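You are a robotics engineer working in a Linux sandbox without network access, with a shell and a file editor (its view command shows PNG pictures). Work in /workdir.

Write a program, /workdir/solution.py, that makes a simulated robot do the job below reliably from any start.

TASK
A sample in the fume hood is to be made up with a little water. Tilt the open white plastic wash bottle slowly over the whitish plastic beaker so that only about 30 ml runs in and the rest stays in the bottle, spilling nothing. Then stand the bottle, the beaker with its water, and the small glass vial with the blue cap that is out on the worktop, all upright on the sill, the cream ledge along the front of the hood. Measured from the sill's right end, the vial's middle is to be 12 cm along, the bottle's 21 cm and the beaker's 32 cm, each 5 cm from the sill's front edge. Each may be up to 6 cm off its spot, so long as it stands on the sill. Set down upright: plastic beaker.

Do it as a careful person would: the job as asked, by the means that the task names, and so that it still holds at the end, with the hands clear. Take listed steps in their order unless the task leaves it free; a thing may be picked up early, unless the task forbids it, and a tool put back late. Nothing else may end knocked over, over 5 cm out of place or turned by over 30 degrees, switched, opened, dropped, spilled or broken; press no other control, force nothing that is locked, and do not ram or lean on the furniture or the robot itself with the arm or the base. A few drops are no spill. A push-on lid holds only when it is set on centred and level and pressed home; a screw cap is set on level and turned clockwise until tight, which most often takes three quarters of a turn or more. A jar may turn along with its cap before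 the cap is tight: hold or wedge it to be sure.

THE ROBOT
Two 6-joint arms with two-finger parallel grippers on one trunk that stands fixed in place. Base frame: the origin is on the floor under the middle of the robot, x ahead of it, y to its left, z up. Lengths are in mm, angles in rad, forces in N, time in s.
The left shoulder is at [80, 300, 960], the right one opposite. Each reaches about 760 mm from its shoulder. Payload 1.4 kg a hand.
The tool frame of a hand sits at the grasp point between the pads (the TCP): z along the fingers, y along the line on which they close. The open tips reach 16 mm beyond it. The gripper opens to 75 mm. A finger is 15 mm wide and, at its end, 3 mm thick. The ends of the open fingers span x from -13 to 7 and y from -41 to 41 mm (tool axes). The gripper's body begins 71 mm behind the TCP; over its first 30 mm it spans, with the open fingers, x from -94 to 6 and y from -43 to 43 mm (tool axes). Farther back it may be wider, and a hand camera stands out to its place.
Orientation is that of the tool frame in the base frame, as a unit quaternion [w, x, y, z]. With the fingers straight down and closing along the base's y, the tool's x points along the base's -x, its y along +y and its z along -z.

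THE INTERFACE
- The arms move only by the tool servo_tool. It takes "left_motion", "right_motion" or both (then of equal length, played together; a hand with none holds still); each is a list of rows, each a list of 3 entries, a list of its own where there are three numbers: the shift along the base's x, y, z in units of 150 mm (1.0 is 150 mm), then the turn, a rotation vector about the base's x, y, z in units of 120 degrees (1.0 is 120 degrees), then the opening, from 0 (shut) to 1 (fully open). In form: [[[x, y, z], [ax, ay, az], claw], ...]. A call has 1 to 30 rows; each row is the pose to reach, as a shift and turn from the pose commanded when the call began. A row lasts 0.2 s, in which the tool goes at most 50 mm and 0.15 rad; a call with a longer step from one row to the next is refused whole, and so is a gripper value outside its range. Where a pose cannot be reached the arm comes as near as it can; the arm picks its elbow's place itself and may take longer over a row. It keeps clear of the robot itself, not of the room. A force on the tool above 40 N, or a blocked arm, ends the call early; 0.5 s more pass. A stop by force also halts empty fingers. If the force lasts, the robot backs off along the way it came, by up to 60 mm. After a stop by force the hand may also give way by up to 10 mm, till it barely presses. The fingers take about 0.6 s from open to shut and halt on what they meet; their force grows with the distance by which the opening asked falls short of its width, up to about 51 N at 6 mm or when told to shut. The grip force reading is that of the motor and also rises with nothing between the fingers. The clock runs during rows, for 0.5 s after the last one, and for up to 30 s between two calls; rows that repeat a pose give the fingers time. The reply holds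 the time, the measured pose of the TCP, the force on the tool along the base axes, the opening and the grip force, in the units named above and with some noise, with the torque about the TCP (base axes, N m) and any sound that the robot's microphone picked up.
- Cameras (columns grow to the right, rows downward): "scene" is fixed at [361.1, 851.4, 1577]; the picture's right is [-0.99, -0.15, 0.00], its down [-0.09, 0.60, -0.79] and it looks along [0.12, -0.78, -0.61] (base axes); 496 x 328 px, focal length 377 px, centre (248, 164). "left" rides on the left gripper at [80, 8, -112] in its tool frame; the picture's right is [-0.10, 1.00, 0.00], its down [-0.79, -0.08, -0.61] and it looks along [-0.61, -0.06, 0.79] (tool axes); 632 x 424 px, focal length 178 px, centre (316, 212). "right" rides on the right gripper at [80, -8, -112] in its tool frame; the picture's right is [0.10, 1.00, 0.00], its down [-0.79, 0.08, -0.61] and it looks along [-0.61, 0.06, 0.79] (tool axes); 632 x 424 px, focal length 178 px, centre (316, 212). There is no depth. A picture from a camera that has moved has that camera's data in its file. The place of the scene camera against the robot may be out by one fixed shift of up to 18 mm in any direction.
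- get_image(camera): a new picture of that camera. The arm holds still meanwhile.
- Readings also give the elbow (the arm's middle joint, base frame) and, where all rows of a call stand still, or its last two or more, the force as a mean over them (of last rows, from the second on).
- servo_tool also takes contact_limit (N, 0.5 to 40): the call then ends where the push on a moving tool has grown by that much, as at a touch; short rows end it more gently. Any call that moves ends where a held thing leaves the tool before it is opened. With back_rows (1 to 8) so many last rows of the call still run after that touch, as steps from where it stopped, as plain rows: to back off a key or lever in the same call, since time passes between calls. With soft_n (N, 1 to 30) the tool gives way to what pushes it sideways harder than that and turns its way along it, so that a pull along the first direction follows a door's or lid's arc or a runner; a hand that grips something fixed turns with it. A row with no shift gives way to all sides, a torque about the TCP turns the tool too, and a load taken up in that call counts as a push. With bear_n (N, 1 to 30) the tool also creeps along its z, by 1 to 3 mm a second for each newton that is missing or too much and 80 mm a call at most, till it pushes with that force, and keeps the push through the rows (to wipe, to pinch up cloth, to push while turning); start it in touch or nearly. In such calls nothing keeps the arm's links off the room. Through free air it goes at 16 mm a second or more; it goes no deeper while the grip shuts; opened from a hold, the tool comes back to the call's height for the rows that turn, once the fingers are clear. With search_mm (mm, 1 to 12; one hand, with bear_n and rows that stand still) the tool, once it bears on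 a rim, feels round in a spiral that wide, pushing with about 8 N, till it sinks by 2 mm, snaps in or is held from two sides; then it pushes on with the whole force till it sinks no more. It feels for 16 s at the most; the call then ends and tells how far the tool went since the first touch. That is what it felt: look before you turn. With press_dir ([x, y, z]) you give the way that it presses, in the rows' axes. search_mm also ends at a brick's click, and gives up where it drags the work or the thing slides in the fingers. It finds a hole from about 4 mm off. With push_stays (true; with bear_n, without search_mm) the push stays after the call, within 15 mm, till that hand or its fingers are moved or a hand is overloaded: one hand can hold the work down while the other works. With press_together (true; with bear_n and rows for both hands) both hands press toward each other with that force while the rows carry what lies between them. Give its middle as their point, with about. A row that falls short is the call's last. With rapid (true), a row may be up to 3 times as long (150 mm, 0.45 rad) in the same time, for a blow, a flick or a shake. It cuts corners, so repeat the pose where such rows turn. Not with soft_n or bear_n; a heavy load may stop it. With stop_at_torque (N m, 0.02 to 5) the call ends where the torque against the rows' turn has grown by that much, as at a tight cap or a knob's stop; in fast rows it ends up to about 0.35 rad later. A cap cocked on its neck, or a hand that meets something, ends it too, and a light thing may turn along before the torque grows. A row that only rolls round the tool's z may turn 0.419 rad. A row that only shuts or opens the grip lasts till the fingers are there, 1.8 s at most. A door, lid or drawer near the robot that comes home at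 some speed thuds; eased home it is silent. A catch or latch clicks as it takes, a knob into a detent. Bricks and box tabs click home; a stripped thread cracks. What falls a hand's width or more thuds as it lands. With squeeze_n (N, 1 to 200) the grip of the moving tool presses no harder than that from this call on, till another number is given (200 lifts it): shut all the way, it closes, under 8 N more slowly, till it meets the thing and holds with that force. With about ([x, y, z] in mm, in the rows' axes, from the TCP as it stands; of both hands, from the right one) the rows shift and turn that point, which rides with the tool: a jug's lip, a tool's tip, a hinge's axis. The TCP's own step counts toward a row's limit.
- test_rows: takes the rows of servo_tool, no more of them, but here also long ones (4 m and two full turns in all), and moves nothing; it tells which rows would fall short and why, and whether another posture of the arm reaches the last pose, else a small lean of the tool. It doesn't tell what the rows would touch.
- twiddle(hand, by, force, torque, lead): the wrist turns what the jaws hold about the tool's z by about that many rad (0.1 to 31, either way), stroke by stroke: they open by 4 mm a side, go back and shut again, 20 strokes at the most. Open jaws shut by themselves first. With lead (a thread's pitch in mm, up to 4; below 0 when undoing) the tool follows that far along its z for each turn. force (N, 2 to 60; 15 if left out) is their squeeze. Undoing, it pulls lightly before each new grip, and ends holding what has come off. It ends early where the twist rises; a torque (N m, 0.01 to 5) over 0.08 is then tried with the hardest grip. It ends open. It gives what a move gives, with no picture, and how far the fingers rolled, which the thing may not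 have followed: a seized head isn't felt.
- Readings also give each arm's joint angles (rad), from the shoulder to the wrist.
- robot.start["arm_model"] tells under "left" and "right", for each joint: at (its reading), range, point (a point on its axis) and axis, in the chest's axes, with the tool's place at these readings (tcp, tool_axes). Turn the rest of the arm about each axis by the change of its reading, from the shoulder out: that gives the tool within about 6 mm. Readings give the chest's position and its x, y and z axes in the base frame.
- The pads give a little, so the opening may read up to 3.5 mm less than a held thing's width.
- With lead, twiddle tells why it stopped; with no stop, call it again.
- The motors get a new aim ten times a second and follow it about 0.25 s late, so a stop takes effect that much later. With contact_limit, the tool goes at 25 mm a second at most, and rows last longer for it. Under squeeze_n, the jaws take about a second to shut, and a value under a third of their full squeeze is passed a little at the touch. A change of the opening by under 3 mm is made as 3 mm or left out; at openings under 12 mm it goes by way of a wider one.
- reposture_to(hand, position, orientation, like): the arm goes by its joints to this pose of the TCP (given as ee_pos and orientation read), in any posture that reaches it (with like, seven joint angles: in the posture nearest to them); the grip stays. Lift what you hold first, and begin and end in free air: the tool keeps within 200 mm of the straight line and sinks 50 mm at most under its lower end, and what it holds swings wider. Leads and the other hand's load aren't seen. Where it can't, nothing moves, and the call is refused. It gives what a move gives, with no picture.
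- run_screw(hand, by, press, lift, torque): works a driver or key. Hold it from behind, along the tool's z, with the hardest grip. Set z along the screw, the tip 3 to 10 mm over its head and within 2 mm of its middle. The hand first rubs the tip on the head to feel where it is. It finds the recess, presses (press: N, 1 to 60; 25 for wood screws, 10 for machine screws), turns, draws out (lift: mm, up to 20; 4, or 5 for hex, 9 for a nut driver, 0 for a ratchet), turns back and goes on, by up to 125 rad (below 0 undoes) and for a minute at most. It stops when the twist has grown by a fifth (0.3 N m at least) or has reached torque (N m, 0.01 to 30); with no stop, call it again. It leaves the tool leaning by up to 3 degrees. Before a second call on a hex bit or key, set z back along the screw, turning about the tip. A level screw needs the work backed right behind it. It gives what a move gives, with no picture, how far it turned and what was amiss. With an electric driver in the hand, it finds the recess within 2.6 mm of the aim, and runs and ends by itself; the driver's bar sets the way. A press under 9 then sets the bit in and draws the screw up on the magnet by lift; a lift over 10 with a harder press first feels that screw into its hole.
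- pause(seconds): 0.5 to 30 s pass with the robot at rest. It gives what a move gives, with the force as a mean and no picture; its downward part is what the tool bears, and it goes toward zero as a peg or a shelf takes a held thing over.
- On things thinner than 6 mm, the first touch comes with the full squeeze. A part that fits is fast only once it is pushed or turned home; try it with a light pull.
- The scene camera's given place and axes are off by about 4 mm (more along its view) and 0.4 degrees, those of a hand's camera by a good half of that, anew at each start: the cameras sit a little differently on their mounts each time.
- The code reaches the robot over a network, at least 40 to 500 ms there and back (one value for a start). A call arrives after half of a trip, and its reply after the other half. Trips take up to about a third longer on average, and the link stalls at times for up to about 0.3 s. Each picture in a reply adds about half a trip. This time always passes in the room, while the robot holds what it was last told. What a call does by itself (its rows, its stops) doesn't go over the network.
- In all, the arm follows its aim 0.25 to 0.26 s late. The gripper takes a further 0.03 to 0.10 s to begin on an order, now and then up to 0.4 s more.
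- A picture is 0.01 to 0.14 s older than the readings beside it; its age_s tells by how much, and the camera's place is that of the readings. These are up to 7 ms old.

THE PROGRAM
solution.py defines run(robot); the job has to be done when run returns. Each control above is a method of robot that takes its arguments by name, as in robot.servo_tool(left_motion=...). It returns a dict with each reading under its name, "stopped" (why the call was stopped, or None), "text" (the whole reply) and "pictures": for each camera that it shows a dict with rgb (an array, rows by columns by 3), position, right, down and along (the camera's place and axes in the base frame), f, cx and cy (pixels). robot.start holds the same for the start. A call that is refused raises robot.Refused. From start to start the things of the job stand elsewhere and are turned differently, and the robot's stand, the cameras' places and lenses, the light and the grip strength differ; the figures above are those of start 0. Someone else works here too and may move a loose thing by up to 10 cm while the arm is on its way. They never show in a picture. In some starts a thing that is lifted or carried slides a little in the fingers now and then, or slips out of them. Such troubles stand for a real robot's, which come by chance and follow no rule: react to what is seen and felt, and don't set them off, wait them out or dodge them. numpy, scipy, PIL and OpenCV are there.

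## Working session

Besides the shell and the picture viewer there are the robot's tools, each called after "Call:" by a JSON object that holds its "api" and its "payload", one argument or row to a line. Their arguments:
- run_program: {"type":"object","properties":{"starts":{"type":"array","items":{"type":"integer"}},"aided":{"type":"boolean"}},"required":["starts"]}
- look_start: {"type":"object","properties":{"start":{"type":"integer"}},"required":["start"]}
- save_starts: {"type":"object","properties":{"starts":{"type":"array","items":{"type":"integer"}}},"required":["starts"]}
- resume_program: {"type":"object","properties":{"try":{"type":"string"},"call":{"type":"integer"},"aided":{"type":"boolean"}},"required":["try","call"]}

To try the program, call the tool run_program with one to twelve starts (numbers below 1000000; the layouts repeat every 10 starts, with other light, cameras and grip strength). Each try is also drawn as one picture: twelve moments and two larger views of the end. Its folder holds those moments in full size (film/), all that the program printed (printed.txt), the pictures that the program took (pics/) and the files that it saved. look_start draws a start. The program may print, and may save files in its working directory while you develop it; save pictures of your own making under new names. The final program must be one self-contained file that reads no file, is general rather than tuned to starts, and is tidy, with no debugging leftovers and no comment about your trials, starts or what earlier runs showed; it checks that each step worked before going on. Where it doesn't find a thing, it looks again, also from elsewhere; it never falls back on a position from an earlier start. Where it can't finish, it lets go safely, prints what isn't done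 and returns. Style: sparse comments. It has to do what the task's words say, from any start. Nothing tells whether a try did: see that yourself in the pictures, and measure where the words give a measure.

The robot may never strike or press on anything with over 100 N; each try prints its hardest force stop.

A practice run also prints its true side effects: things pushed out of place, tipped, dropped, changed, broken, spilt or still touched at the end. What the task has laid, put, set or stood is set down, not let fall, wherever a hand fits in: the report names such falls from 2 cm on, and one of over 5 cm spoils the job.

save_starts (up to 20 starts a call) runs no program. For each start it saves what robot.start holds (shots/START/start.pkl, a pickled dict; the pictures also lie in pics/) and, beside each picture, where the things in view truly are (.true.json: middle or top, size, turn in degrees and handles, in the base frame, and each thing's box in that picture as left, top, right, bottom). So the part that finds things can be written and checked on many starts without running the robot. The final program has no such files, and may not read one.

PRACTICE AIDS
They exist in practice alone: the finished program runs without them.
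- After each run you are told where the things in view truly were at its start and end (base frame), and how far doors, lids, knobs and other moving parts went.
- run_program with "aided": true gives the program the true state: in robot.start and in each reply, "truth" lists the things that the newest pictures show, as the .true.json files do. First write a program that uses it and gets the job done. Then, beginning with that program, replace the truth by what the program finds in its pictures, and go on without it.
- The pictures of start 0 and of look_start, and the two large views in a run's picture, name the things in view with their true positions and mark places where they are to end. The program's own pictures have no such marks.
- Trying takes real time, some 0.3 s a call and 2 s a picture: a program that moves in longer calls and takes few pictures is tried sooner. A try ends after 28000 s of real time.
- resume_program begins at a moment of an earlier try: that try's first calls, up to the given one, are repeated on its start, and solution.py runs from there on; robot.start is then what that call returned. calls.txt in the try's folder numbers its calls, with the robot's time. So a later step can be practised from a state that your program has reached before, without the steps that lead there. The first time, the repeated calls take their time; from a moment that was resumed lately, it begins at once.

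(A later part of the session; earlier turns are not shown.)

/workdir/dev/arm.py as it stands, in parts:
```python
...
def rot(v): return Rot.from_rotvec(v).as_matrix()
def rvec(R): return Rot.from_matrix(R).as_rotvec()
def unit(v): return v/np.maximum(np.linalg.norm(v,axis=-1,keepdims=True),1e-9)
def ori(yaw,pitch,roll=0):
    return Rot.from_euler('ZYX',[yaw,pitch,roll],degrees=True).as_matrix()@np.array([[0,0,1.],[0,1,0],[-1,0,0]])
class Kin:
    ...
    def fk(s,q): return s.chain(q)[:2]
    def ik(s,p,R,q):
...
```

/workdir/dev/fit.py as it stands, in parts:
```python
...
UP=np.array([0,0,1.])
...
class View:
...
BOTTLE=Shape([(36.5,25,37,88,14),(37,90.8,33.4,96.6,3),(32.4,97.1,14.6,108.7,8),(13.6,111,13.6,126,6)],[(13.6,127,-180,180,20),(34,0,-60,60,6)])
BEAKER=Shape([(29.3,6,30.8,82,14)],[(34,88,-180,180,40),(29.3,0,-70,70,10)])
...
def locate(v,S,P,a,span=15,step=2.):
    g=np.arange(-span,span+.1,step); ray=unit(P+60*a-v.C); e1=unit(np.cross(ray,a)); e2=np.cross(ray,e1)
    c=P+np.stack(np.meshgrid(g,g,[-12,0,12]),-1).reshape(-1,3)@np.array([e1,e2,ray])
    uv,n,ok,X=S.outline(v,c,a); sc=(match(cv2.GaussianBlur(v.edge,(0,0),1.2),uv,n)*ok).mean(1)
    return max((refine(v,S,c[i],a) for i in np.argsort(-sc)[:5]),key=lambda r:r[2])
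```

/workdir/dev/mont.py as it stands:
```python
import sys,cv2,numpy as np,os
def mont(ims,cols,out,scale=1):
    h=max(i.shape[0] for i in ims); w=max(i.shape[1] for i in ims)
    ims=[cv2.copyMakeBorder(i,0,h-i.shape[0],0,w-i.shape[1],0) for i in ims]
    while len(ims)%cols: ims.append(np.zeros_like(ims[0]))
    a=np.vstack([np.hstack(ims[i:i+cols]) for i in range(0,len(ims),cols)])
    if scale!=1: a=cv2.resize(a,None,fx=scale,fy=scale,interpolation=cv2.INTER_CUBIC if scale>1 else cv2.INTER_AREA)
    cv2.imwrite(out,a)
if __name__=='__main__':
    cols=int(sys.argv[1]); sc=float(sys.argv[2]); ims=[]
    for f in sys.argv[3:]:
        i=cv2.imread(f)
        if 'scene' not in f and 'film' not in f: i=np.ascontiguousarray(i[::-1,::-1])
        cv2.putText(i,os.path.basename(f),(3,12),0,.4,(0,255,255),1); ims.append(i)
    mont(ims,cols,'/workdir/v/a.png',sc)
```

```bash
cd /workdir; cat > dev/t4.py <<'E'
import sys,pickle; sys.path.insert(0,'dev')
from arm import *
K=Kin(pickle.load(open('shots/0/start.pkl','rb')),'right')
def pour(L,th,p,psi,az,h=74):
    p,psi,th,az=np.radians([p,psi,th,az])
    a=np.array([-np.cos(p),0,-np.sin(p)]); e=np.cos(psi)*np.array([0,1,0])+np.sin(psi)*np.array([-np.sin(p),0,np.cos(p)])
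    d=np.array([np.cos(az),np.sin(az),0]); Z=np.array([0,0,1.])
    A=np.cos(th)*Z+np.sin(th)*d; E=-np.sin(th)*Z+np.cos(th)*d
    R=np.array([A,E,np.cross(A,E)]).T@np.array([a,e,np.cross(a,e)])
    return L-(127-h)*A-3*R[:,2],R
for L in ([636,34,1045],[536,84,1045],[536,34,1045]):
  for p in (25,):
    for psi in (15,20,25,30,35):
      s=''
      for az in (100,110,120,130,140):
        r=[K.ik(*pour(np.array(L),th,p,psi,az),np.array([.7,.6,1.4,-.3,2.2,-1.7])) for th in (85,112)]
        s+=' | %d: e %2.0f %2.0f J5 %.1f J6 %.2f el %.2f'%(az,r[0][1],r[1][1],r[1][0][4],r[1][0][5],r[0][0][2])
      print(L[0],p,psi,s)
E
python3 dev/t4.py; python3 - <<'E'
import sys,pickle,cv2,numpy as np; sys.path.insert(0,'/workdir/dev')
from mont import mont
ims=[]
for s,tags in [(1,['far','mid','near']),(3,['far','mid','over'])]:
    L=pickle.load(open(f'/workdir/runs/005_start{s}/log.pkl','rb'))
    ims+=[np.ascontiguousarray(l['pic']['rgb'][::-1,::-1,::-1]) for l in L if l['cam']=='right' and l['tag'] in tags]
L=pickle.load(open(f'/workdir/runs/005_start8/log.pkl','rb'))
ims+=[np.ascontiguousarray(l['pic']['rgb'][::-1,::-1,::-1]) for l in L if l['cam']=='left']
mont(ims,3,'/workdir/v/a.png',.9)
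E
```

```text
636 25 15  | 100: e  0  0 J5 2.6 J6 -1.93 el 0.58 | 110: e  0  0 J5 2.4 J6 -1.96 el 0.91 | 120: e  0  0 J5 2.2 J6 -1.99 el 1.07 | 130: e  0  0 J5 2.0 J6 -2.00 el 1.17 | 140: e  0  0 J5 1.8 J6 -2.02 el 1.21
636 25 20  | 100: e 39  0 J5 2.6 J6 -1.83 el 0.26 | 110: e  0  0 J5 2.4 J6 -1.91 el 0.75 | 120: e  0  0 J5 2.2 J6 -1.97 el 0.96 | 130: e  0  0 J5 2.0 J6 -2.01 el 1.07 | 140: e  0  0 J5 1.8 J6 -2.04 el 1.11
636 25 25  | 100: e 75 42 J5 2.6 J6 -1.74 el 0.26 | 110: e  0  0 J5 2.5 J6 -1.86 el 0.49 | 120: e  0  0 J5 2.3 J6 -1.94 el 0.80 | 130: e  0  0 J5 2.1 J6 -2.00 el 0.94 | 140: e  0  0 J5 1.9 J6 -2.05 el 0.99
636 25 30  | 100: e 100 82 J5 2.6 J6 -1.70 el 0.26 | 110: e 59  0 J5 2.5 J6 -1.79 el 0.26 | 120: e  0  0 J5 2.3 J6 -1.91 el 0.56 | 130: e  0  0 J5 2.1 J6 -2.00 el 0.76 | 140: e  0  1 J5 1.9 J6 -2.06 el 0.84
636 25 35  | 100: e 121 108 J5 2.6 J6 -1.66 el 0.26 | 110: e 92 62 J5 2.5 J6 -1.76 el 0.26 | 120: e 56  0 J5 2.3 J6 -1.88 el 0.26 | 130: e  0  0 J5 2.1 J6 -1.99 el 0.44 | 140: e  0  3 J5 1.9 J6 -2.06 el 0.60
536 25 15  | 100: e  0  0 J5 2.8 J6 -1.86 el 0.95 | 110: e  0  0 J5 2.6 J6 -1.93 el 1.22 | 120: e  0  0 J5 2.4 J6 -1.96 el 1.38 | 130: e  0  0 J5 2.2 J6 -1.99 el 1.48 | 140: e  0  0 J5 2.0 J6 -2.00 el 1.55
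536 25 20  | 100: e  0  0 J5 2.8 J6 -1.68 el 0.77 | 110: e  0  0 J5 2.6 J6 -1.83 el 1.10 | 120: e  0  0 J5 2.4 J6 -1.92 el 1.29 | 130: e  0  0 J5 2.2 J6 -1.97 el 1.40 | 140: e  0  0 J5 2.0 J6 -2.01 el 1.47
536 25 25  | 100: e  0  0 J5 2.8 J6 -1.48 el 0.48 | 110: e  0  0 J5 2.6 J6 -1.73 el 0.96 | 120: e  0  0 J5 2.5 J6 -1.86 el 1.18 | 130: e  0  0 J5 2.3 J6 -1.95 el 1.31 | 140: e  0  0 J5 2.0 J6 -2.01 el 1.38
536 25 30  | 100: e 52 46 J5 2.8 J6 -1.36 el 0.26 | 110: e  0  0 J5 2.7 J6 -1.62 el 0.78 | 120: e  0  0 J5 2.5 J6 -1.80 el 1.04 | 130: e  0  0 J5 2.3 J6 -1.92 el 1.19 | 140: e  0  0 J5 2.1 J6 -2.00 el 1.28
536 25 35  | 100: e 81 82 J5 2.8 J6 -1.32 el 0.26 | 110: e  0  0 J5 2.7 J6 -1.50 el 0.45 | 120: e  0  0 J5 2.5 J6 -1.73 el 0.87 | 130: e  0  0 J5 2.3 J6 -1.88 el 1.05 | 140: e  0  0 J5 2.1 J6 -1.99 el 1.15
536 25 15  | 100: e  0  0 J5 2.7 J6 -1.89 el 1.30 | 110: e  0  0 J5 2.5 J6 -1.94 el 1.48 | 120: e  0  0 J5 2.3 J6 -1.97 el 1.60 | 130: e  0  0 J5 2.1 J6 -1.99 el 1.68 | 140: e  0  0 J5 1.9 J6 -2.01 el 1.73
536 25 20  | 100: e  0  0 J5 2.8 J6 -1.74 el 1.19 | 110: e  0  0 J5 2.6 J6 -1.87 el 1.39 | 120: e  0  0 J5 2.4 J6 -1.94 el 1.53 | 130: e  0  0 J5 2.2 J6 -1.98 el 1.61 | 140: e  0  0 J5 1.9 J6 -2.02 el 1.66
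536 25 25  | 100: e  0  0 J5 2.8 J6 -1.58 el 1.06 | 110: e  0  0 J5 2.6 J6 -1.78 el 1.29 | 120: e  0  0 J5 2.4 J6 -1.89 el 1.44 | 130: e  0  0 J5 2.2 J6 -1.97 el 1.53 | 140: e  0  0 J5 2.0 J6 -2.03 el 1.58
536 25 30  | 100: e  0  0 J5 2.8 J6 -1.42 el 0.89 | 110: e  0  0 J5 2.6 J6 -1.68 el 1.16 | 120: e  0  0 J5 2.4 J6 -1.84 el 1.33 | 130: e  0  0 J5 2.2 J6 -1.95 el 1.43 | 140: e  0  0 J5 2.0 J6 -2.03 el 1.49
536 25 35  | 100: e  0  0 J5 2.7 J6 -1.27 el 0.67 | 110: e  0  0 J5 2.6 J6 -1.59 el 1.02 | 120: e  0  0 J5 2.4 J6 -1.79 el 1.20 | 130: e  0  0 J5 2.3 J6 -1.92 el 1.32 | 140: e  0  0 J5 2.1 J6 -2.03 el 1.38
```

View /workdir/v/a.png

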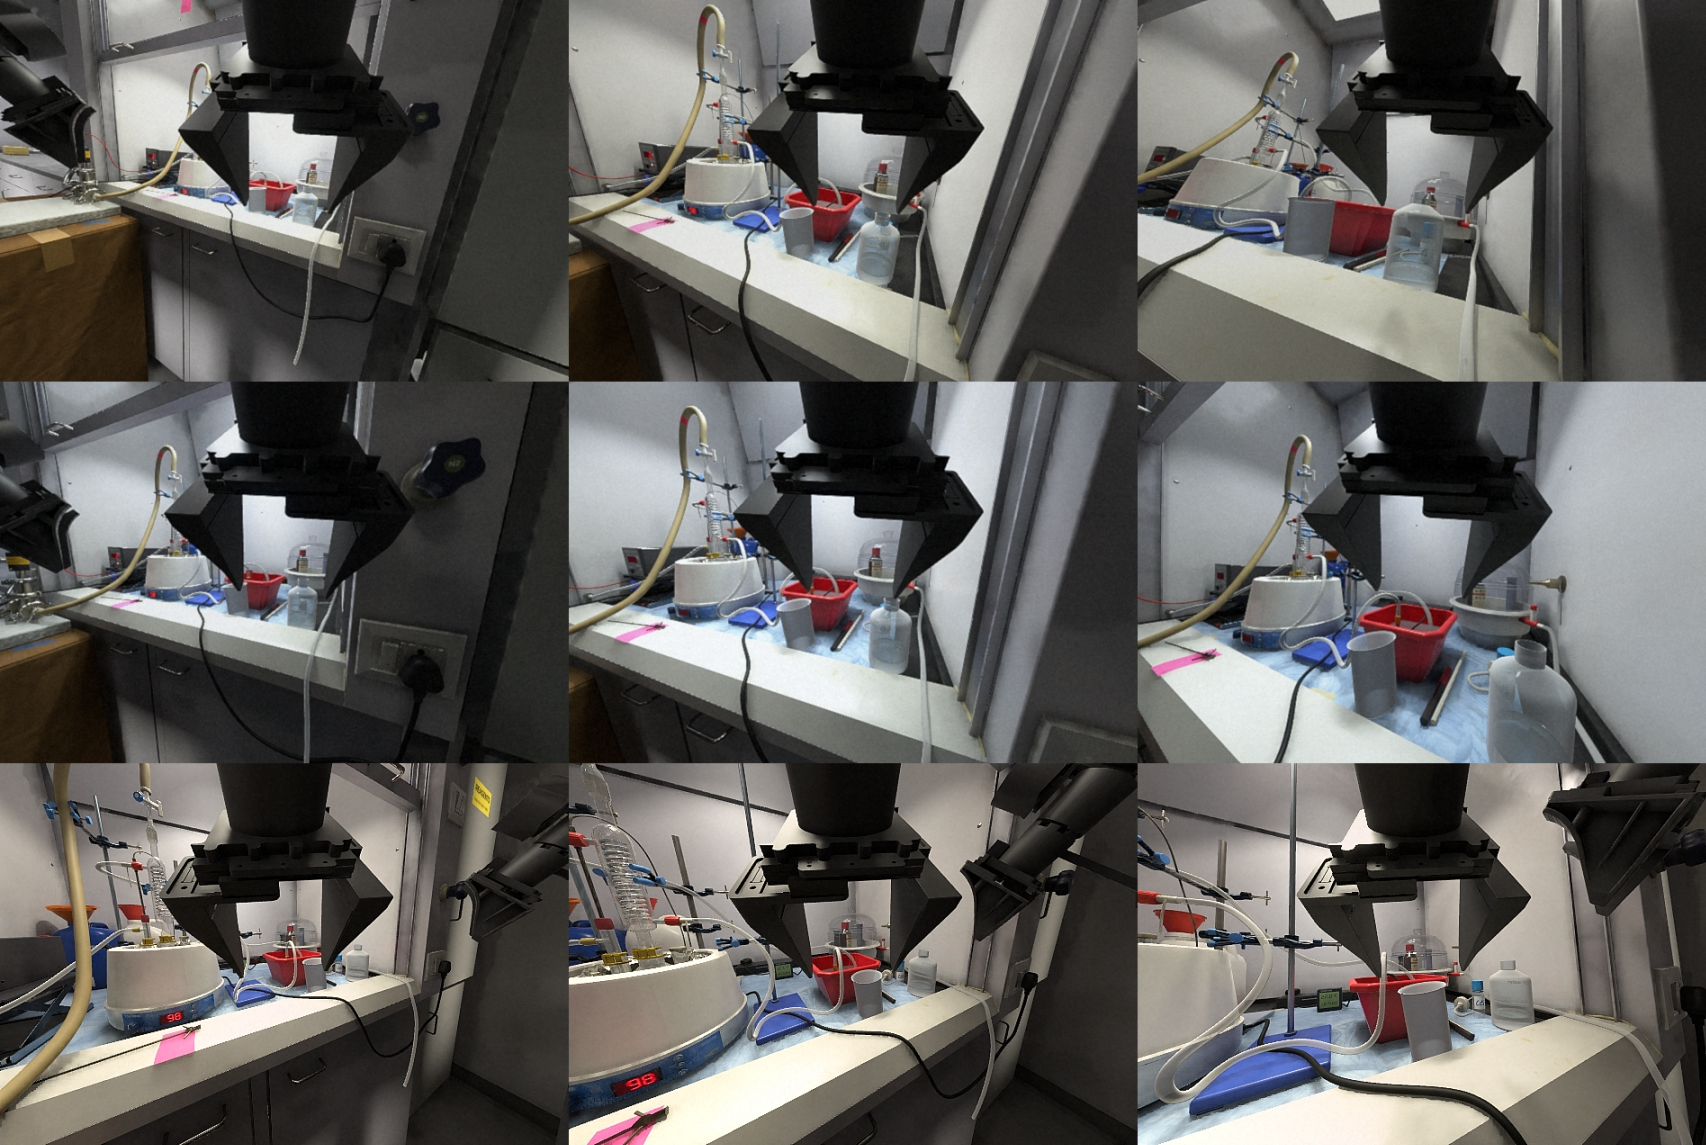

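```bash
cd /workdir; cat > dev/lib2.py <<'E'
import pickle
JOINTS=[0,1,3,4,5,6]
FRICTION=np.array([3.5,9,9.5,8,5.5,5])/1000
class Arm(Kin):
    def __init__(s,robot,hand):
        super().__init__(robot.start,hand)
        s.robot,s.hand=robot,hand; s.read(robot.start); s.aim=(s.p,s.R); s.bias=np.zeros(6); s.claw=1.; s.log=[]
    def read(s,r):
        w,x,y,z=r[s.hand+'_orientation']
        s.p=np.array(r[s.hand+'_ee_pos']); s.R=Rot.from_quat([x,y,z,w]).as_matrix()
        s.q=s.ik(s.p,s.R,np.array(r[s.hand+'_joint angles'])[JOINTS])[0]
        s.width=r[s.hand+'_width']; s.squeeze=r[s.hand+'_finger_force']; s.reply=r
    def send(s,aims,**kw):
        for i in range(0,len(aims),30):
            p0,R0=s.aim; part=aims[i:i+30]
            rows=[[((p-p0)/150).tolist(),(rvec(R@R0.T)/np.radians(120)).tolist(),s.claw] for p,R in part]
            r=s.robot.servo_tool(**{s.hand+'_motion':rows},**kw); s.read(r); s.aim=part[-1]
            for l in r['text'].split('\n'):
                if not l.startswith(('left_','right_','chest','clock','left joints','right joints')) and l.replace('click','').strip(', ')!='heard:': print('  >>',l)
            if r['stopped']:
                print('STOP',r['stopped'],r['clock']); s.aim=s.fk(s.q+s.bias); return False
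        return True
    def follow(s,poses,hold=1,**kw):
        q=q0=s.q; off=s.ik(*s.aim,q)[0]-q; aims=[]; ref=q.copy(); way=np.zeros(6)
        for p,R in poses:
            q,err=s.ik(p,R,q)
            if err>1: print('UNREACH',err,p)
            moved=np.abs(q-ref)>.002
            way=np.where(moved,np.sign(q-ref),way); ref=np.where(moved,q,ref)
            off=np.where(way!=0,off+np.clip(s.bias+way*FRICTION-off,-.01,.01),off)
            aims.append(s.fk(q+off))
        off=np.where(way!=0,s.bias+way*FRICTION,off)
        aims+=[s.fk(q+off)]*hold
        ok=s.send(aims,**kw)
        if ok: s.bias+=np.where(way!=0,.6*(q-s.q),0)
        return ok
    def move(s,p,R,speed=25,turn=.08,hold=1,**kw):
        dp=np.array(p)-s.p; dr=rvec(R@s.R.T)
        n=int(np.ceil(1.4*max(1.5,np.linalg.norm(dp)/speed,np.linalg.norm(dr)/turn)))
        t=np.arange(1,n+1)/n; t=t*t*(3-2*t)
        ok=s.follow([(s.p+k*dp,rot(k*dr)@s.R) for k in t],hold,**kw)
        print(s.hand,'miss',np.round((s.p-p)@R,1),np.round(np.degrees(rvec(s.R@R.T)),1),'bias',np.round(s.bias*1000),'w',s.width,'t',s.reply['clock'])
        return ok
    def grip(s,claw,**kw):
        s.claw=claw; s.send([s.aim]*3,**kw); print('grip',s.width,s.squeeze)
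    def look(s,tag='',cam=None):
        cam=cam or s.hand; r=s.robot.get_image(camera=cam); s.truth={t['name']:t for t in r.get('truth',[])}
        s.log.append(dict(tag=tag,cam=cam,pic=r['pictures'][cam],p=s.p,R=s.R,q=s.q,t=s.reply['clock'],w=s.width,truth=s.truth))
        return View(r['pictures'][cam])
E
cat > dev/exp.py <<'E'
np.set_printoptions(precision=2,suppress=True,linewidth=160)
def run(robot):
    L,A=Arm(robot,'left'),Arm(robot,'right')
    try: job(robot,L,A)
    finally: pickle.dump(A.log,open('log.pkl','wb'))
def job(robot,L,A):
    T={t['name']:t for t in robot.start['truth']}
    sx,sy,_=T['hood sill']['top']; o=np.array([sx-564,sy-150,0.])
    L.move([280,330,1030],ori(-5,55),speed=30)
    A.move([250,A.p[1],1030],ori(0,50),speed=30)
    A.move([290,-200,1070],ori(15,48),speed=30)
    A.move(o+[490,-160,1050],ori(12,40),speed=30)
    v=A.look('mid'); P=np.array(A.truth['wash bottle']['centre'])-[0,0,64]; a=UP
    H=74
    for back,sp in ((110,20),(60,10),(35,6),(-3,5)):
        P,a,sc=locate(v,BOTTLE,P,a,20 if back>100 else 8); print(P,a,sc,'in tool',(P+H*a-A.p)@A.R,A.truth.get('wash bottle',{}).get('centre'))
        R=rot(np.cross(UP,a))@ori(12,25)
        A.move(P+H*a-(back if back>0 else 3)*R[:,2],R,speed=sp)
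        v=A.look('in%d'%back)
    A.grip(0,squeeze_n=25)
    p0,R0=A.p,A.R
    A.move(A.p+[0,0,50],A.R,speed=10)
    v=A.look('lift'); P,a,sc=locate(v,BOTTLE,P+A.p-p0,a,6); print('in tool',(P+H*a-A.p)@A.R,a@A.R,sc)
    at=np.array([-np.cos(np.radians(25)),0,-np.sin(np.radians(25))]); lip=(P+127*a-A.p)@A.R
    def pour(Lp,th,psi=25,az=118):
        psi,th,az=np.radians([psi,th,az]); e=np.cos(psi)*np.array([0,1,0])+np.sin(psi)*np.cross([0,1,0],at)
        d=np.array([np.cos(az),np.sin(az),0]); a=np.cos(th)*UP+np.sin(th)*d; E=-np.sin(th)*UP+np.cos(th)*d
        R=np.array([a,E,np.cross(a,E)]).T@np.array([at,e,np.cross(at,e)])
        return Lp-R@lip,R
    M=o+[610,-90,1070],ori(22,25)
    A.move(*M,speed=15)
    for i in range(4): v=A.look('level0'); A.read(robot.pause(seconds=1))
    B=np.array(A.truth['plastic beaker']['centre'])-[0,0,46]; b=unit(np.array([-.07,.1,1]))
    B,b,sc=locate(v,BEAKER,B,b,20); rim=B+88*b; print('rim',rim,b,sc)
    d=np.array([np.cos(np.radians(118)),np.sin(np.radians(118)),0])
    Lp=rim+[0,0,58]-6*d
    A.move(*pour(Lp-45*d+[0,0,50],45,10),speed=15,turn=.06); A.look('45')
    A.move(*pour(Lp-5*d+[0,0,15],80),speed=15,turn=.06); A.look('80')
    for th in (86,90,93,96,98,100,102):
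        A.move(*pour(Lp,th),turn=.02)
        for i in range(3):
            v=A.look(str(th)); A.read(robot.pause(seconds=1))
        print(th,[(t['centre'],t['tilt']) for n,t in A.truth.items() if n in('wash bottle','plastic beaker')])
        if th in(98,102): A.look(str(th),'scene')
    A.move(*pour(Lp,86),turn=.06); A.look('86')
    A.move(*pour(Lp-45*d+[0,0,50],45,10),speed=15,turn=.06)
    A.move(*M,speed=15)
    for i in range(4): v=A.look('level1'); A.read(robot.pause(seconds=1))
    R=rot(np.cross(UP,a))@ori(20,25); base=lip-127*at
    G=o+[560,-52,918]
    A.move(G+[0,0,25]-R@base,R,speed=15); A.look('above')
    for z in (12,6,0,-6,-12):
        A.move(G+[0,0,z]-R@base,R,speed=3); A.look('down'); print(A.reply['right_wrist_force'],A.truth['wash bottle']['centre'])
    A.aim=A.fk(A.q); A.send([A.aim]*2)
    A.grip(1); A.look('open'); print(A.truth['wash bottle'])
    A.move(A.p-40*A.R[:,2]+[0,0,15],A.R,speed=5); A.look('out'); print(A.truth['wash bottle'])
    A.move(A.p-60*A.R[:,2],A.R); A.look('out')
E
cat dev/arm.py dev/fit.py dev/lib2.py dev/exp.py > solution.py
```

```text
(no output)
```

Call:
{"api": "run_program", "payload": {
  "starts": [0,3],
  "aided": true
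}}

```text
start 0: the program ran to its end; ended at 138 s after 111 calls; force stops 0; side effects: none; picture: runs/006_start0/film.png
truly, at the start (base frame, mm): wash bottle middle [648.0, -154.0, 960.0], turned -90.0 degrees; plastic beaker middle [637.0, 36.0, 946.0], turned -90.0 degrees; hood sill top [564.0, 150.0, 918.0], turned -90.0 degrees; sample vial middle [720.0, -140.0, 936.0], turned -90.0 degrees; pink sill note middle [548.0, 371.0, 917.0], turned -90.0 degrees; steel cannula middle [556.0, 425.0, 923.0], turned -83.0 degrees; mantle plug middle [489.0, -343.0, 944.0], turned -90.0 degrees; stirrer knob middle [631.0, 448.0, 919.0], turned to 120.0 degrees (shut 0.0, open 240.0); desiccator tube middle [602.0, -213.0, 848.0]; water feed hose middle [685.0, 186.0, 997.0]; nitrogen knob middle [465.0, -328.0, 1177.0], turned to 0.0 degrees (shut 0.0, open 180.0); blue retort stand middle [728.0, 215.0, 1166.0], turned -90.0 degrees; mantle cord middle [567.0, -18.0, 850.0]; heating mantle middle [745.0, 397.0, 976.0], turned -90.0 degrees; three-neck flask middle [745.0, 397.0, 1011.0], turned -90.0 degrees; packing slab middle [353.0, 682.0, 839.0], turned -90.0 degrees
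truly, at the end (base frame, mm): wash bottle middle [583.0, -40.0, 981.0], turned -84.0 degrees; plastic beaker middle [637.0, 36.0, 946.0], turned -90.0 degrees; hood sill top [564.0, 150.0, 918.0], turned -90.0 degrees; sample vial middle [720.0, -140.0, 936.0], turned -90.0 degrees; mantle cord middle [567.0, -18.0, 850.0]; desiccator tube middle [602.0, -213.0, 848.0]; red marker middle [697.0, -45.0, 903.0], turned -92.0 degrees; blue cap middle [720.0, -140.0, 969.0], turned -90.0 degrees; white stirring rod middle [748.0, -59.0, 900.0], turned -93.0 degrees; pink sill note middle [548.0, 371.0, 917.0], turned -90.0 degrees; spout cap middle [781.0, -154.0, 910.0], turned 31.0 degrees; nitrogen knob middle [465.0, -328.0, 1177.0], turned to 0.0 degrees (shut 0.0, open 180.0); steel cannula middle [556.0, 425.0, 923.0], turned -83.0 degrees; red cooling bath middle [762.0, 43.0, 947.0], turned -90.0 degrees; water pump middle [757.0, 61.0, 946.0], turned -90.0 degrees; water feed hose middle [685.0, 186.0, 997.0]
truly, parts that move: stirrer knob turns from 0 (shut) to 240 (open) degrees: 120 at the start, 120 to 120 on the way, 120 at the end; nitrogen knob turns from 0 (shut) to 180 (open) degrees: 0 at the start, 0 to 0 on the way, 0 at the end; mantle socket switch turns from -8 (shut) to 8 (open) degrees: -0.9 at the start, -0.9 to 3.5 on the way, 3.5 at the end; side clamp screw turns from 0 (shut) to 180 (open) degrees: 0 at the start, 0 to 0 on the way, 0 at the end; desiccator stopcock turns from 0 (shut) to 90 (open) degrees: 0 at the start, 0 to 0 on the way, 0 at the end; side clamp slides from -143 (shut) to 352 (open) mm: -0 at the start, -0 to -0 on the way, -0 at the end
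6.0, 946.0], 7)]
right miss [-2.5  3.   1. ] [0.3 0.3 0.3] bias [ -1.  -9.  -1. -22.   9. -11.] w 71.4 t 56.7
90 [([670.0, -19.0, 1034.0], 85), ([637.0, 36.0, 946.0], 8)]
right miss [-0.7  3.5  1.3] [-0.1  0.2  0.2] bias [ -0.  -7. -13. -15.  12. -10.] w 71.4 t 64.1
93 [([671.0, -21.0, 1038.0], 89), ([637.0, 36.0, 946.0], 7)]
right miss [-0.5  1.8  0.1] [-0.3  0.4  0.1] bias [ -1.  -7. -14. -19.  12.  -9.] w 71.4 t 71.2
96 [([671.0, -21.0, 1043.0], 92), ([637.0, 36.0, 946.0], 7)]
right miss [-1.1  3.   1.1] [-0.4  0.2 -0.1] bias [ -1.  -7. -17. -17.  11.  -7.] w 71.4 t 78.1
98 [([671.0, -21.0, 1044.0], 94), ([637.0, 36.0, 946.0], 7)]
right miss [-1.5  3.3  1.2] [ 0.1  0.4 -0. ] bias [ -1. -10. -17. -18.  12. -11.] w 71.4 t 85.2
100 [([671.0, -21.0, 1045.0], 95), ([637.0, 36.0, 946.0], 7)]
right miss [0.2 1.3 1.3] [-0.3  0.1  0. ] bias [  0. -11. -17. -17.  12.  -8.] w 71.4 t 92.3
102 [([672.0, -21.0, 1050.0], 98), ([637.0, 36.0, 946.0], 7)]
right miss [ 0.9 -6.8 -4.2] [ 0.1 -0.5 -0.3] bias [ -1. -11.  -2. -29.   7.  -9.] w 71.2 t 100.2
right miss [ 7.1 -6.5  0.9] [-1.4 -0.7 -1.4] bias [  3. -11.  -7. -21. -10.   2.] w 71.2 t 104.8
right miss [1.6 2.7 0.3] [-0.1  0.5  0.6] bias [  2. -13.  -4. -27.  -5.   3.] w 71.0 t 108.6
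right miss [1.6 2.4 0.9] [0.3 0.3 0.6] bias [  1. -15.  -6. -25.   2.   2.] w 71.0 t 118.4
right miss [-0.4  1.2 -1.7] [ 0.4 -0.2  0. ] bias [  1. -10. -12. -20.   3.   2.] w 71.0 t 120.6
[0.6, 0.6, -0.6] [567.0, -47.0, 990.0]
right miss [-3.8  0.6 -2.1] [ 0.2 -0.6  0. ] bias [  1.  -5. -14. -16.   3.   3.] w 71.0 t 122.5
[0.5, 0.3, 1.2] [568.0, -47.0, 987.0]
right miss [-6.4 -1.  -2.1] [ 0.4 -0.9 -0. ] bias [  2.   0. -13. -12.   3.   3.] w 71.0 t 124.5
[-1.0, 0.1, 0.9] [570.0, -46.0, 984.0]
right miss [-12.9   0.2  -1.9] [ 1.  -1.9 -0. ] bias [ 2.  5. -8. -0.  3.  3.] w 71.0 t 126.7
[-1.4, 0.3, 2.3] [573.0, -44.0, 984.0]
right miss [-19.    1.3  -3.4] [ 1.3 -2.6  0.1] bias [ 2. 14.  0. 14.  3.  3.] w 71.0 t 129.5
[-1.6, -0.3, 5.1] [574.0, -43.0, 985.0]
grip 75.0 0.0
{'name': 'wash bottle', 'centre': [583.0, -40.0, 981.0], 'size': [74.0, 74.0, 126.0], 'yaw': -84.0, 'tilt': 0, 'foot_top_z': [918.0, 1045.0]}
right miss [37.7  0.5 11.8] [-2.5  4.8  0.4] bias [  3. -16. -13.   1.   8.   3.] w 75.0 t 136.0
{'name': 'wash bottle', 'centre': [583.0, -40.0, 981.0], 'size': [74.0, 74.0, 126.0], 'yaw': -84.0, 'tilt': 0, 'foot_top_z': [918.0, 1045.0]}
right miss [14.9  0.7  5. ] [-0.7  1.8 -0.2] bias [  2. -25. -25.   0.   6.  -2.] w 75.0 t 137.8

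start 3: the program ran to its end; ended at 162 s after 111 calls; force stops 0; side effects: none; picture: runs/006_start3/film.png
truly, at the start (base frame, mm): wash bottle middle [548.0, -154.0, 960.0], turned -90.0 degrees; plastic beaker middle [537.0, 36.0, 946.0], turned -90.0 degrees; hood sill top [464.0, 150.0, 918.0], turned -90.0 degrees; sample vial middle [620.0, -140.0, 936.0], turned -90.0 degrees; pink sill note middle [448.0, 371.0, 917.0], turned -90.0 degrees; steel cannula middle [456.0, 425.0, 923.0], turned -83.0 degrees; mantle plug middle [389.0, -343.0, 944.0], turned -90.0 degrees; mantle socket switch middle [391.0, -310.0, 959.0], turned to -0.5 degrees (shut -8.0, open 8.0); nitrogen knob middle [365.0, -328.0, 1177.0], turned to 0.0 degrees (shut 0.0, open 180.0); stirrer knob middle [531.0, 448.0, 919.0], turned to 120.0 degrees (shut 0.0, open 240.0); water feed hose middle [585.0, 186.0, 997.0]; large joint clip middle [637.0, 397.0, 1069.0], turned -90.0 degrees; rubber septum middle [646.0, 362.0, 1066.0], turned -90.0 degrees; blue retort stand middle [628.0, 215.0, 1166.0], turned -90.0 degrees; foil collar middle [645.0, 397.0, 1045.0], turned -90.0 degrees; three-neck flask middle [645.0, 397.0, 1011.0], turned -90.0 degrees
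truly, at the end (base frame, mm): wash bottle middle [460.0, -40.0, 981.0], turned -81.0 degrees; plastic beaker middle [539.0, 39.0, 947.0], turned -89.0 degrees; hood sill top [464.0, 150.0, 918.0], turned -90.0 degrees; sample vial middle [620.0, -140.0, 936.0], turned -90.0 degrees; pink sill note middle [448.0, 371.0, 917.0], turned -90.0 degrees; steel cannula middle [456.0, 425.0, 923.0], turned -83.0 degrees; mantle cord middle [467.0, -18.0, 850.0]; blue cap middle [620.0, -140.0, 969.0], turned -90.0 degrees; red marker middle [597.0, -45.0, 903.0], turned -92.0 degrees; nitrogen knob middle [365.0, -328.0, 1177.0], turned to 0.0 degrees (shut 0.0, open 180.0); desiccator tube middle [502.0, -213.0, 848.0]; stirrer knob middle [531.0, 448.0, 919.0], turned to 120.0 degrees (shut 0.0, open 240.0); white stirring rod middle [648.0, -59.0, 900.0], turned -93.0 degrees; red cooling bath middle [662.0, 43.0, 947.0], turned -90.0 degrees; water feed hose middle [585.0, 186.0, 997.0]; spout cap middle [681.0, -154.0, 910.0], turned 31.0 degrees
truly, parts that move: mantle socket switch turns from -8 (shut) to 8 (open) degrees: -0.5 at the start, -10.8 to 11.1 on the way, 1 at the end; nitrogen knob turns from 0 (shut) to 180 (open) degrees: 0 at the start, 0 to 0 on the way, 0 at the end; stirrer knob turns from 0 (shut) to 240 (open) degrees: 120 at the start, 120 to 120 on the way, 120 at the end; mantle plus key slides from 0 (shut) to 2 (open) mm: -0 at the start, -0 to -0 on the way, -0 at the end; desiccator stopcock turns from 0 (shut) to 90 (open) degrees: 0 at the start, 0 to 0 on the way, 0 at the end; side clamp screw turns from 0 (shut) to 180 (open) degrees: 0 at the start, 0 to 0 on the way, 0 at the end; side clamp slides from -143 (shut) to 352 (open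) mm: -0 at the start, -0 to -0 on the way, -0 at the end
], 82), ([537.0, 37.0, 946.0], 7)]
right miss [-0.9 -1.4 -0.9] [ 0.9 -0.1  0.3] bias [  1.   2. -10. -16.  10.  -8.] w 71.0 t 66.3
90 [([568.0, -23.0, 1036.0], 86), ([537.0, 36.0, 947.0], 6)]
right miss [-1.7 -3.8 -0.4] [ 0.7 -0.8  0.4] bias [  0.   3. -11.  -3.  12.  -5.] w 71.0 t 75.1
93 [([568.0, -21.0, 1041.0], 90), ([537.0, 37.0, 946.0], 7)]
right miss [-0.2 -4.  -0.8] [ 0.5 -0.5 -0.1] bias [-1.  3. -6. -1. 11. -7.] w 71.0 t 83.9
96 [([568.0, -23.0, 1046.0], 93), ([538.0, 35.0, 947.0], 5)]
right miss [ 1.7 -3.8 -1. ] [ 0.3 -0.3 -0.5] bias [ -1.   3.   3.  -8.   6. -10.] w 71.0 t 92.4
98 [([568.0, -25.0, 1048.0], 95), ([539.0, 34.0, 947.0], 3)]
right miss [ 0.6 -4.1 -1.4] [ 0.6 -0.7 -0. ] bias [ -2.   5.   4.  -1.   4. -11.] w 71.0 t 101.3
100 [([567.0, -24.0, 1051.0], 97), ([540.0, 34.0, 947.0], 3)]
right miss [ 2.1 -4.  -1. ] [ 0.6 -0.8  0. ] bias [-2.  9.  1.  9.  5. -8.] w 71.0 t 109.7
102 [([567.0, -25.0, 1054.0], 99), ([540.0, 33.0, 947.0], 1)]
right miss [ 2.6 -3.9  1. ] [-0.4 -1.1 -0.4] bias [ 0.  7.  1. 22. -3.  2.] w 71.0 t 119.3
right miss [18.5  3.9  0.8] [-3.   2.  -1.7] bias [  5.   3.  -6.  -0. -21.   8.] w 71.0 t 124.5
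right miss [10.4  6.   3. ] [-0.1  1.9  1.4] bias [ 3. -4. -8. -9. -6.  7.] w 71.0 t 128.7
right miss [5.  2.3 1.5] [-0.3  1.   0.6] bias [  2.  -9.  -7. -16.   0.   7.] w 71.0 t 140.3
right miss [-1.2  1.7 -1.2] [0.4 0.2 0.3] bias [  2.  -9.  -5. -20.   5.   7.] w 71.0 t 142.6
[2.0, 1.6, 0.9] [457.0, -42.0, 1003.0]
right miss [ 0.9  0.3 -0.2] [-0.   0.1 -0.1] bias [  2.  -9.  -5. -20.   4.   6.] w 71.0 t 144.9
[-0.2, -0.2, -0.5] [457.0, -43.0, 995.0]
right miss [-0.7  0.2 -1.2] [-0.1  0.3 -0.1] bias [  2.  -8.  -1. -29.   4.   4.] w 71.0 t 146.9
[0.4, -0.4, 0.5] [457.0, -43.0, 991.0]
right miss [ 0.2  0.4 -0.2] [-0.   0.1 -0.1] bias [  2.  -8.   0. -32.   4.   2.] w 71.0 t 149.3
[-0.2, 0.6, 0.9] [457.0, -42.0, 984.0]
right miss [-4.5  0.7 -0.4] [ 0.6 -1.  -0.1] bias [  2.  -6.  -2. -21.   4.   2.] w 71.0 t 151.4
[0.1, 1.0, 3.4] [459.0, -41.0, 982.0]
grip 75.0 0.1
{'name': 'wash bottle', 'centre': [460.0, -40.0, 981.0], 'size': [74.0, 74.0, 126.0], 'yaw': -82.0, 'tilt': 0, 'foot_top_z': [918.0, 1044.0]}
right miss [-5.9  0.6  1.7] [ 0.8 -1.8 -0.1] bias [ 1. -5. -8.  6.  0.  6.] w 75.0 t 159.0
{'name': 'wash bottle', 'centre': [460.0, -40.0, 981.0], 'size': [74.0, 74.0, 126.0], 'yaw': -81.0, 'tilt': 0, 'foot_top_z': [918.0, 1044.0]}
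right miss [-4.5  1.8 -0.6] [ 0.6 -0.9 -0.1] bias [-2. -4. -7. 16. -5.  5.] w 75.0 t 161.2
```

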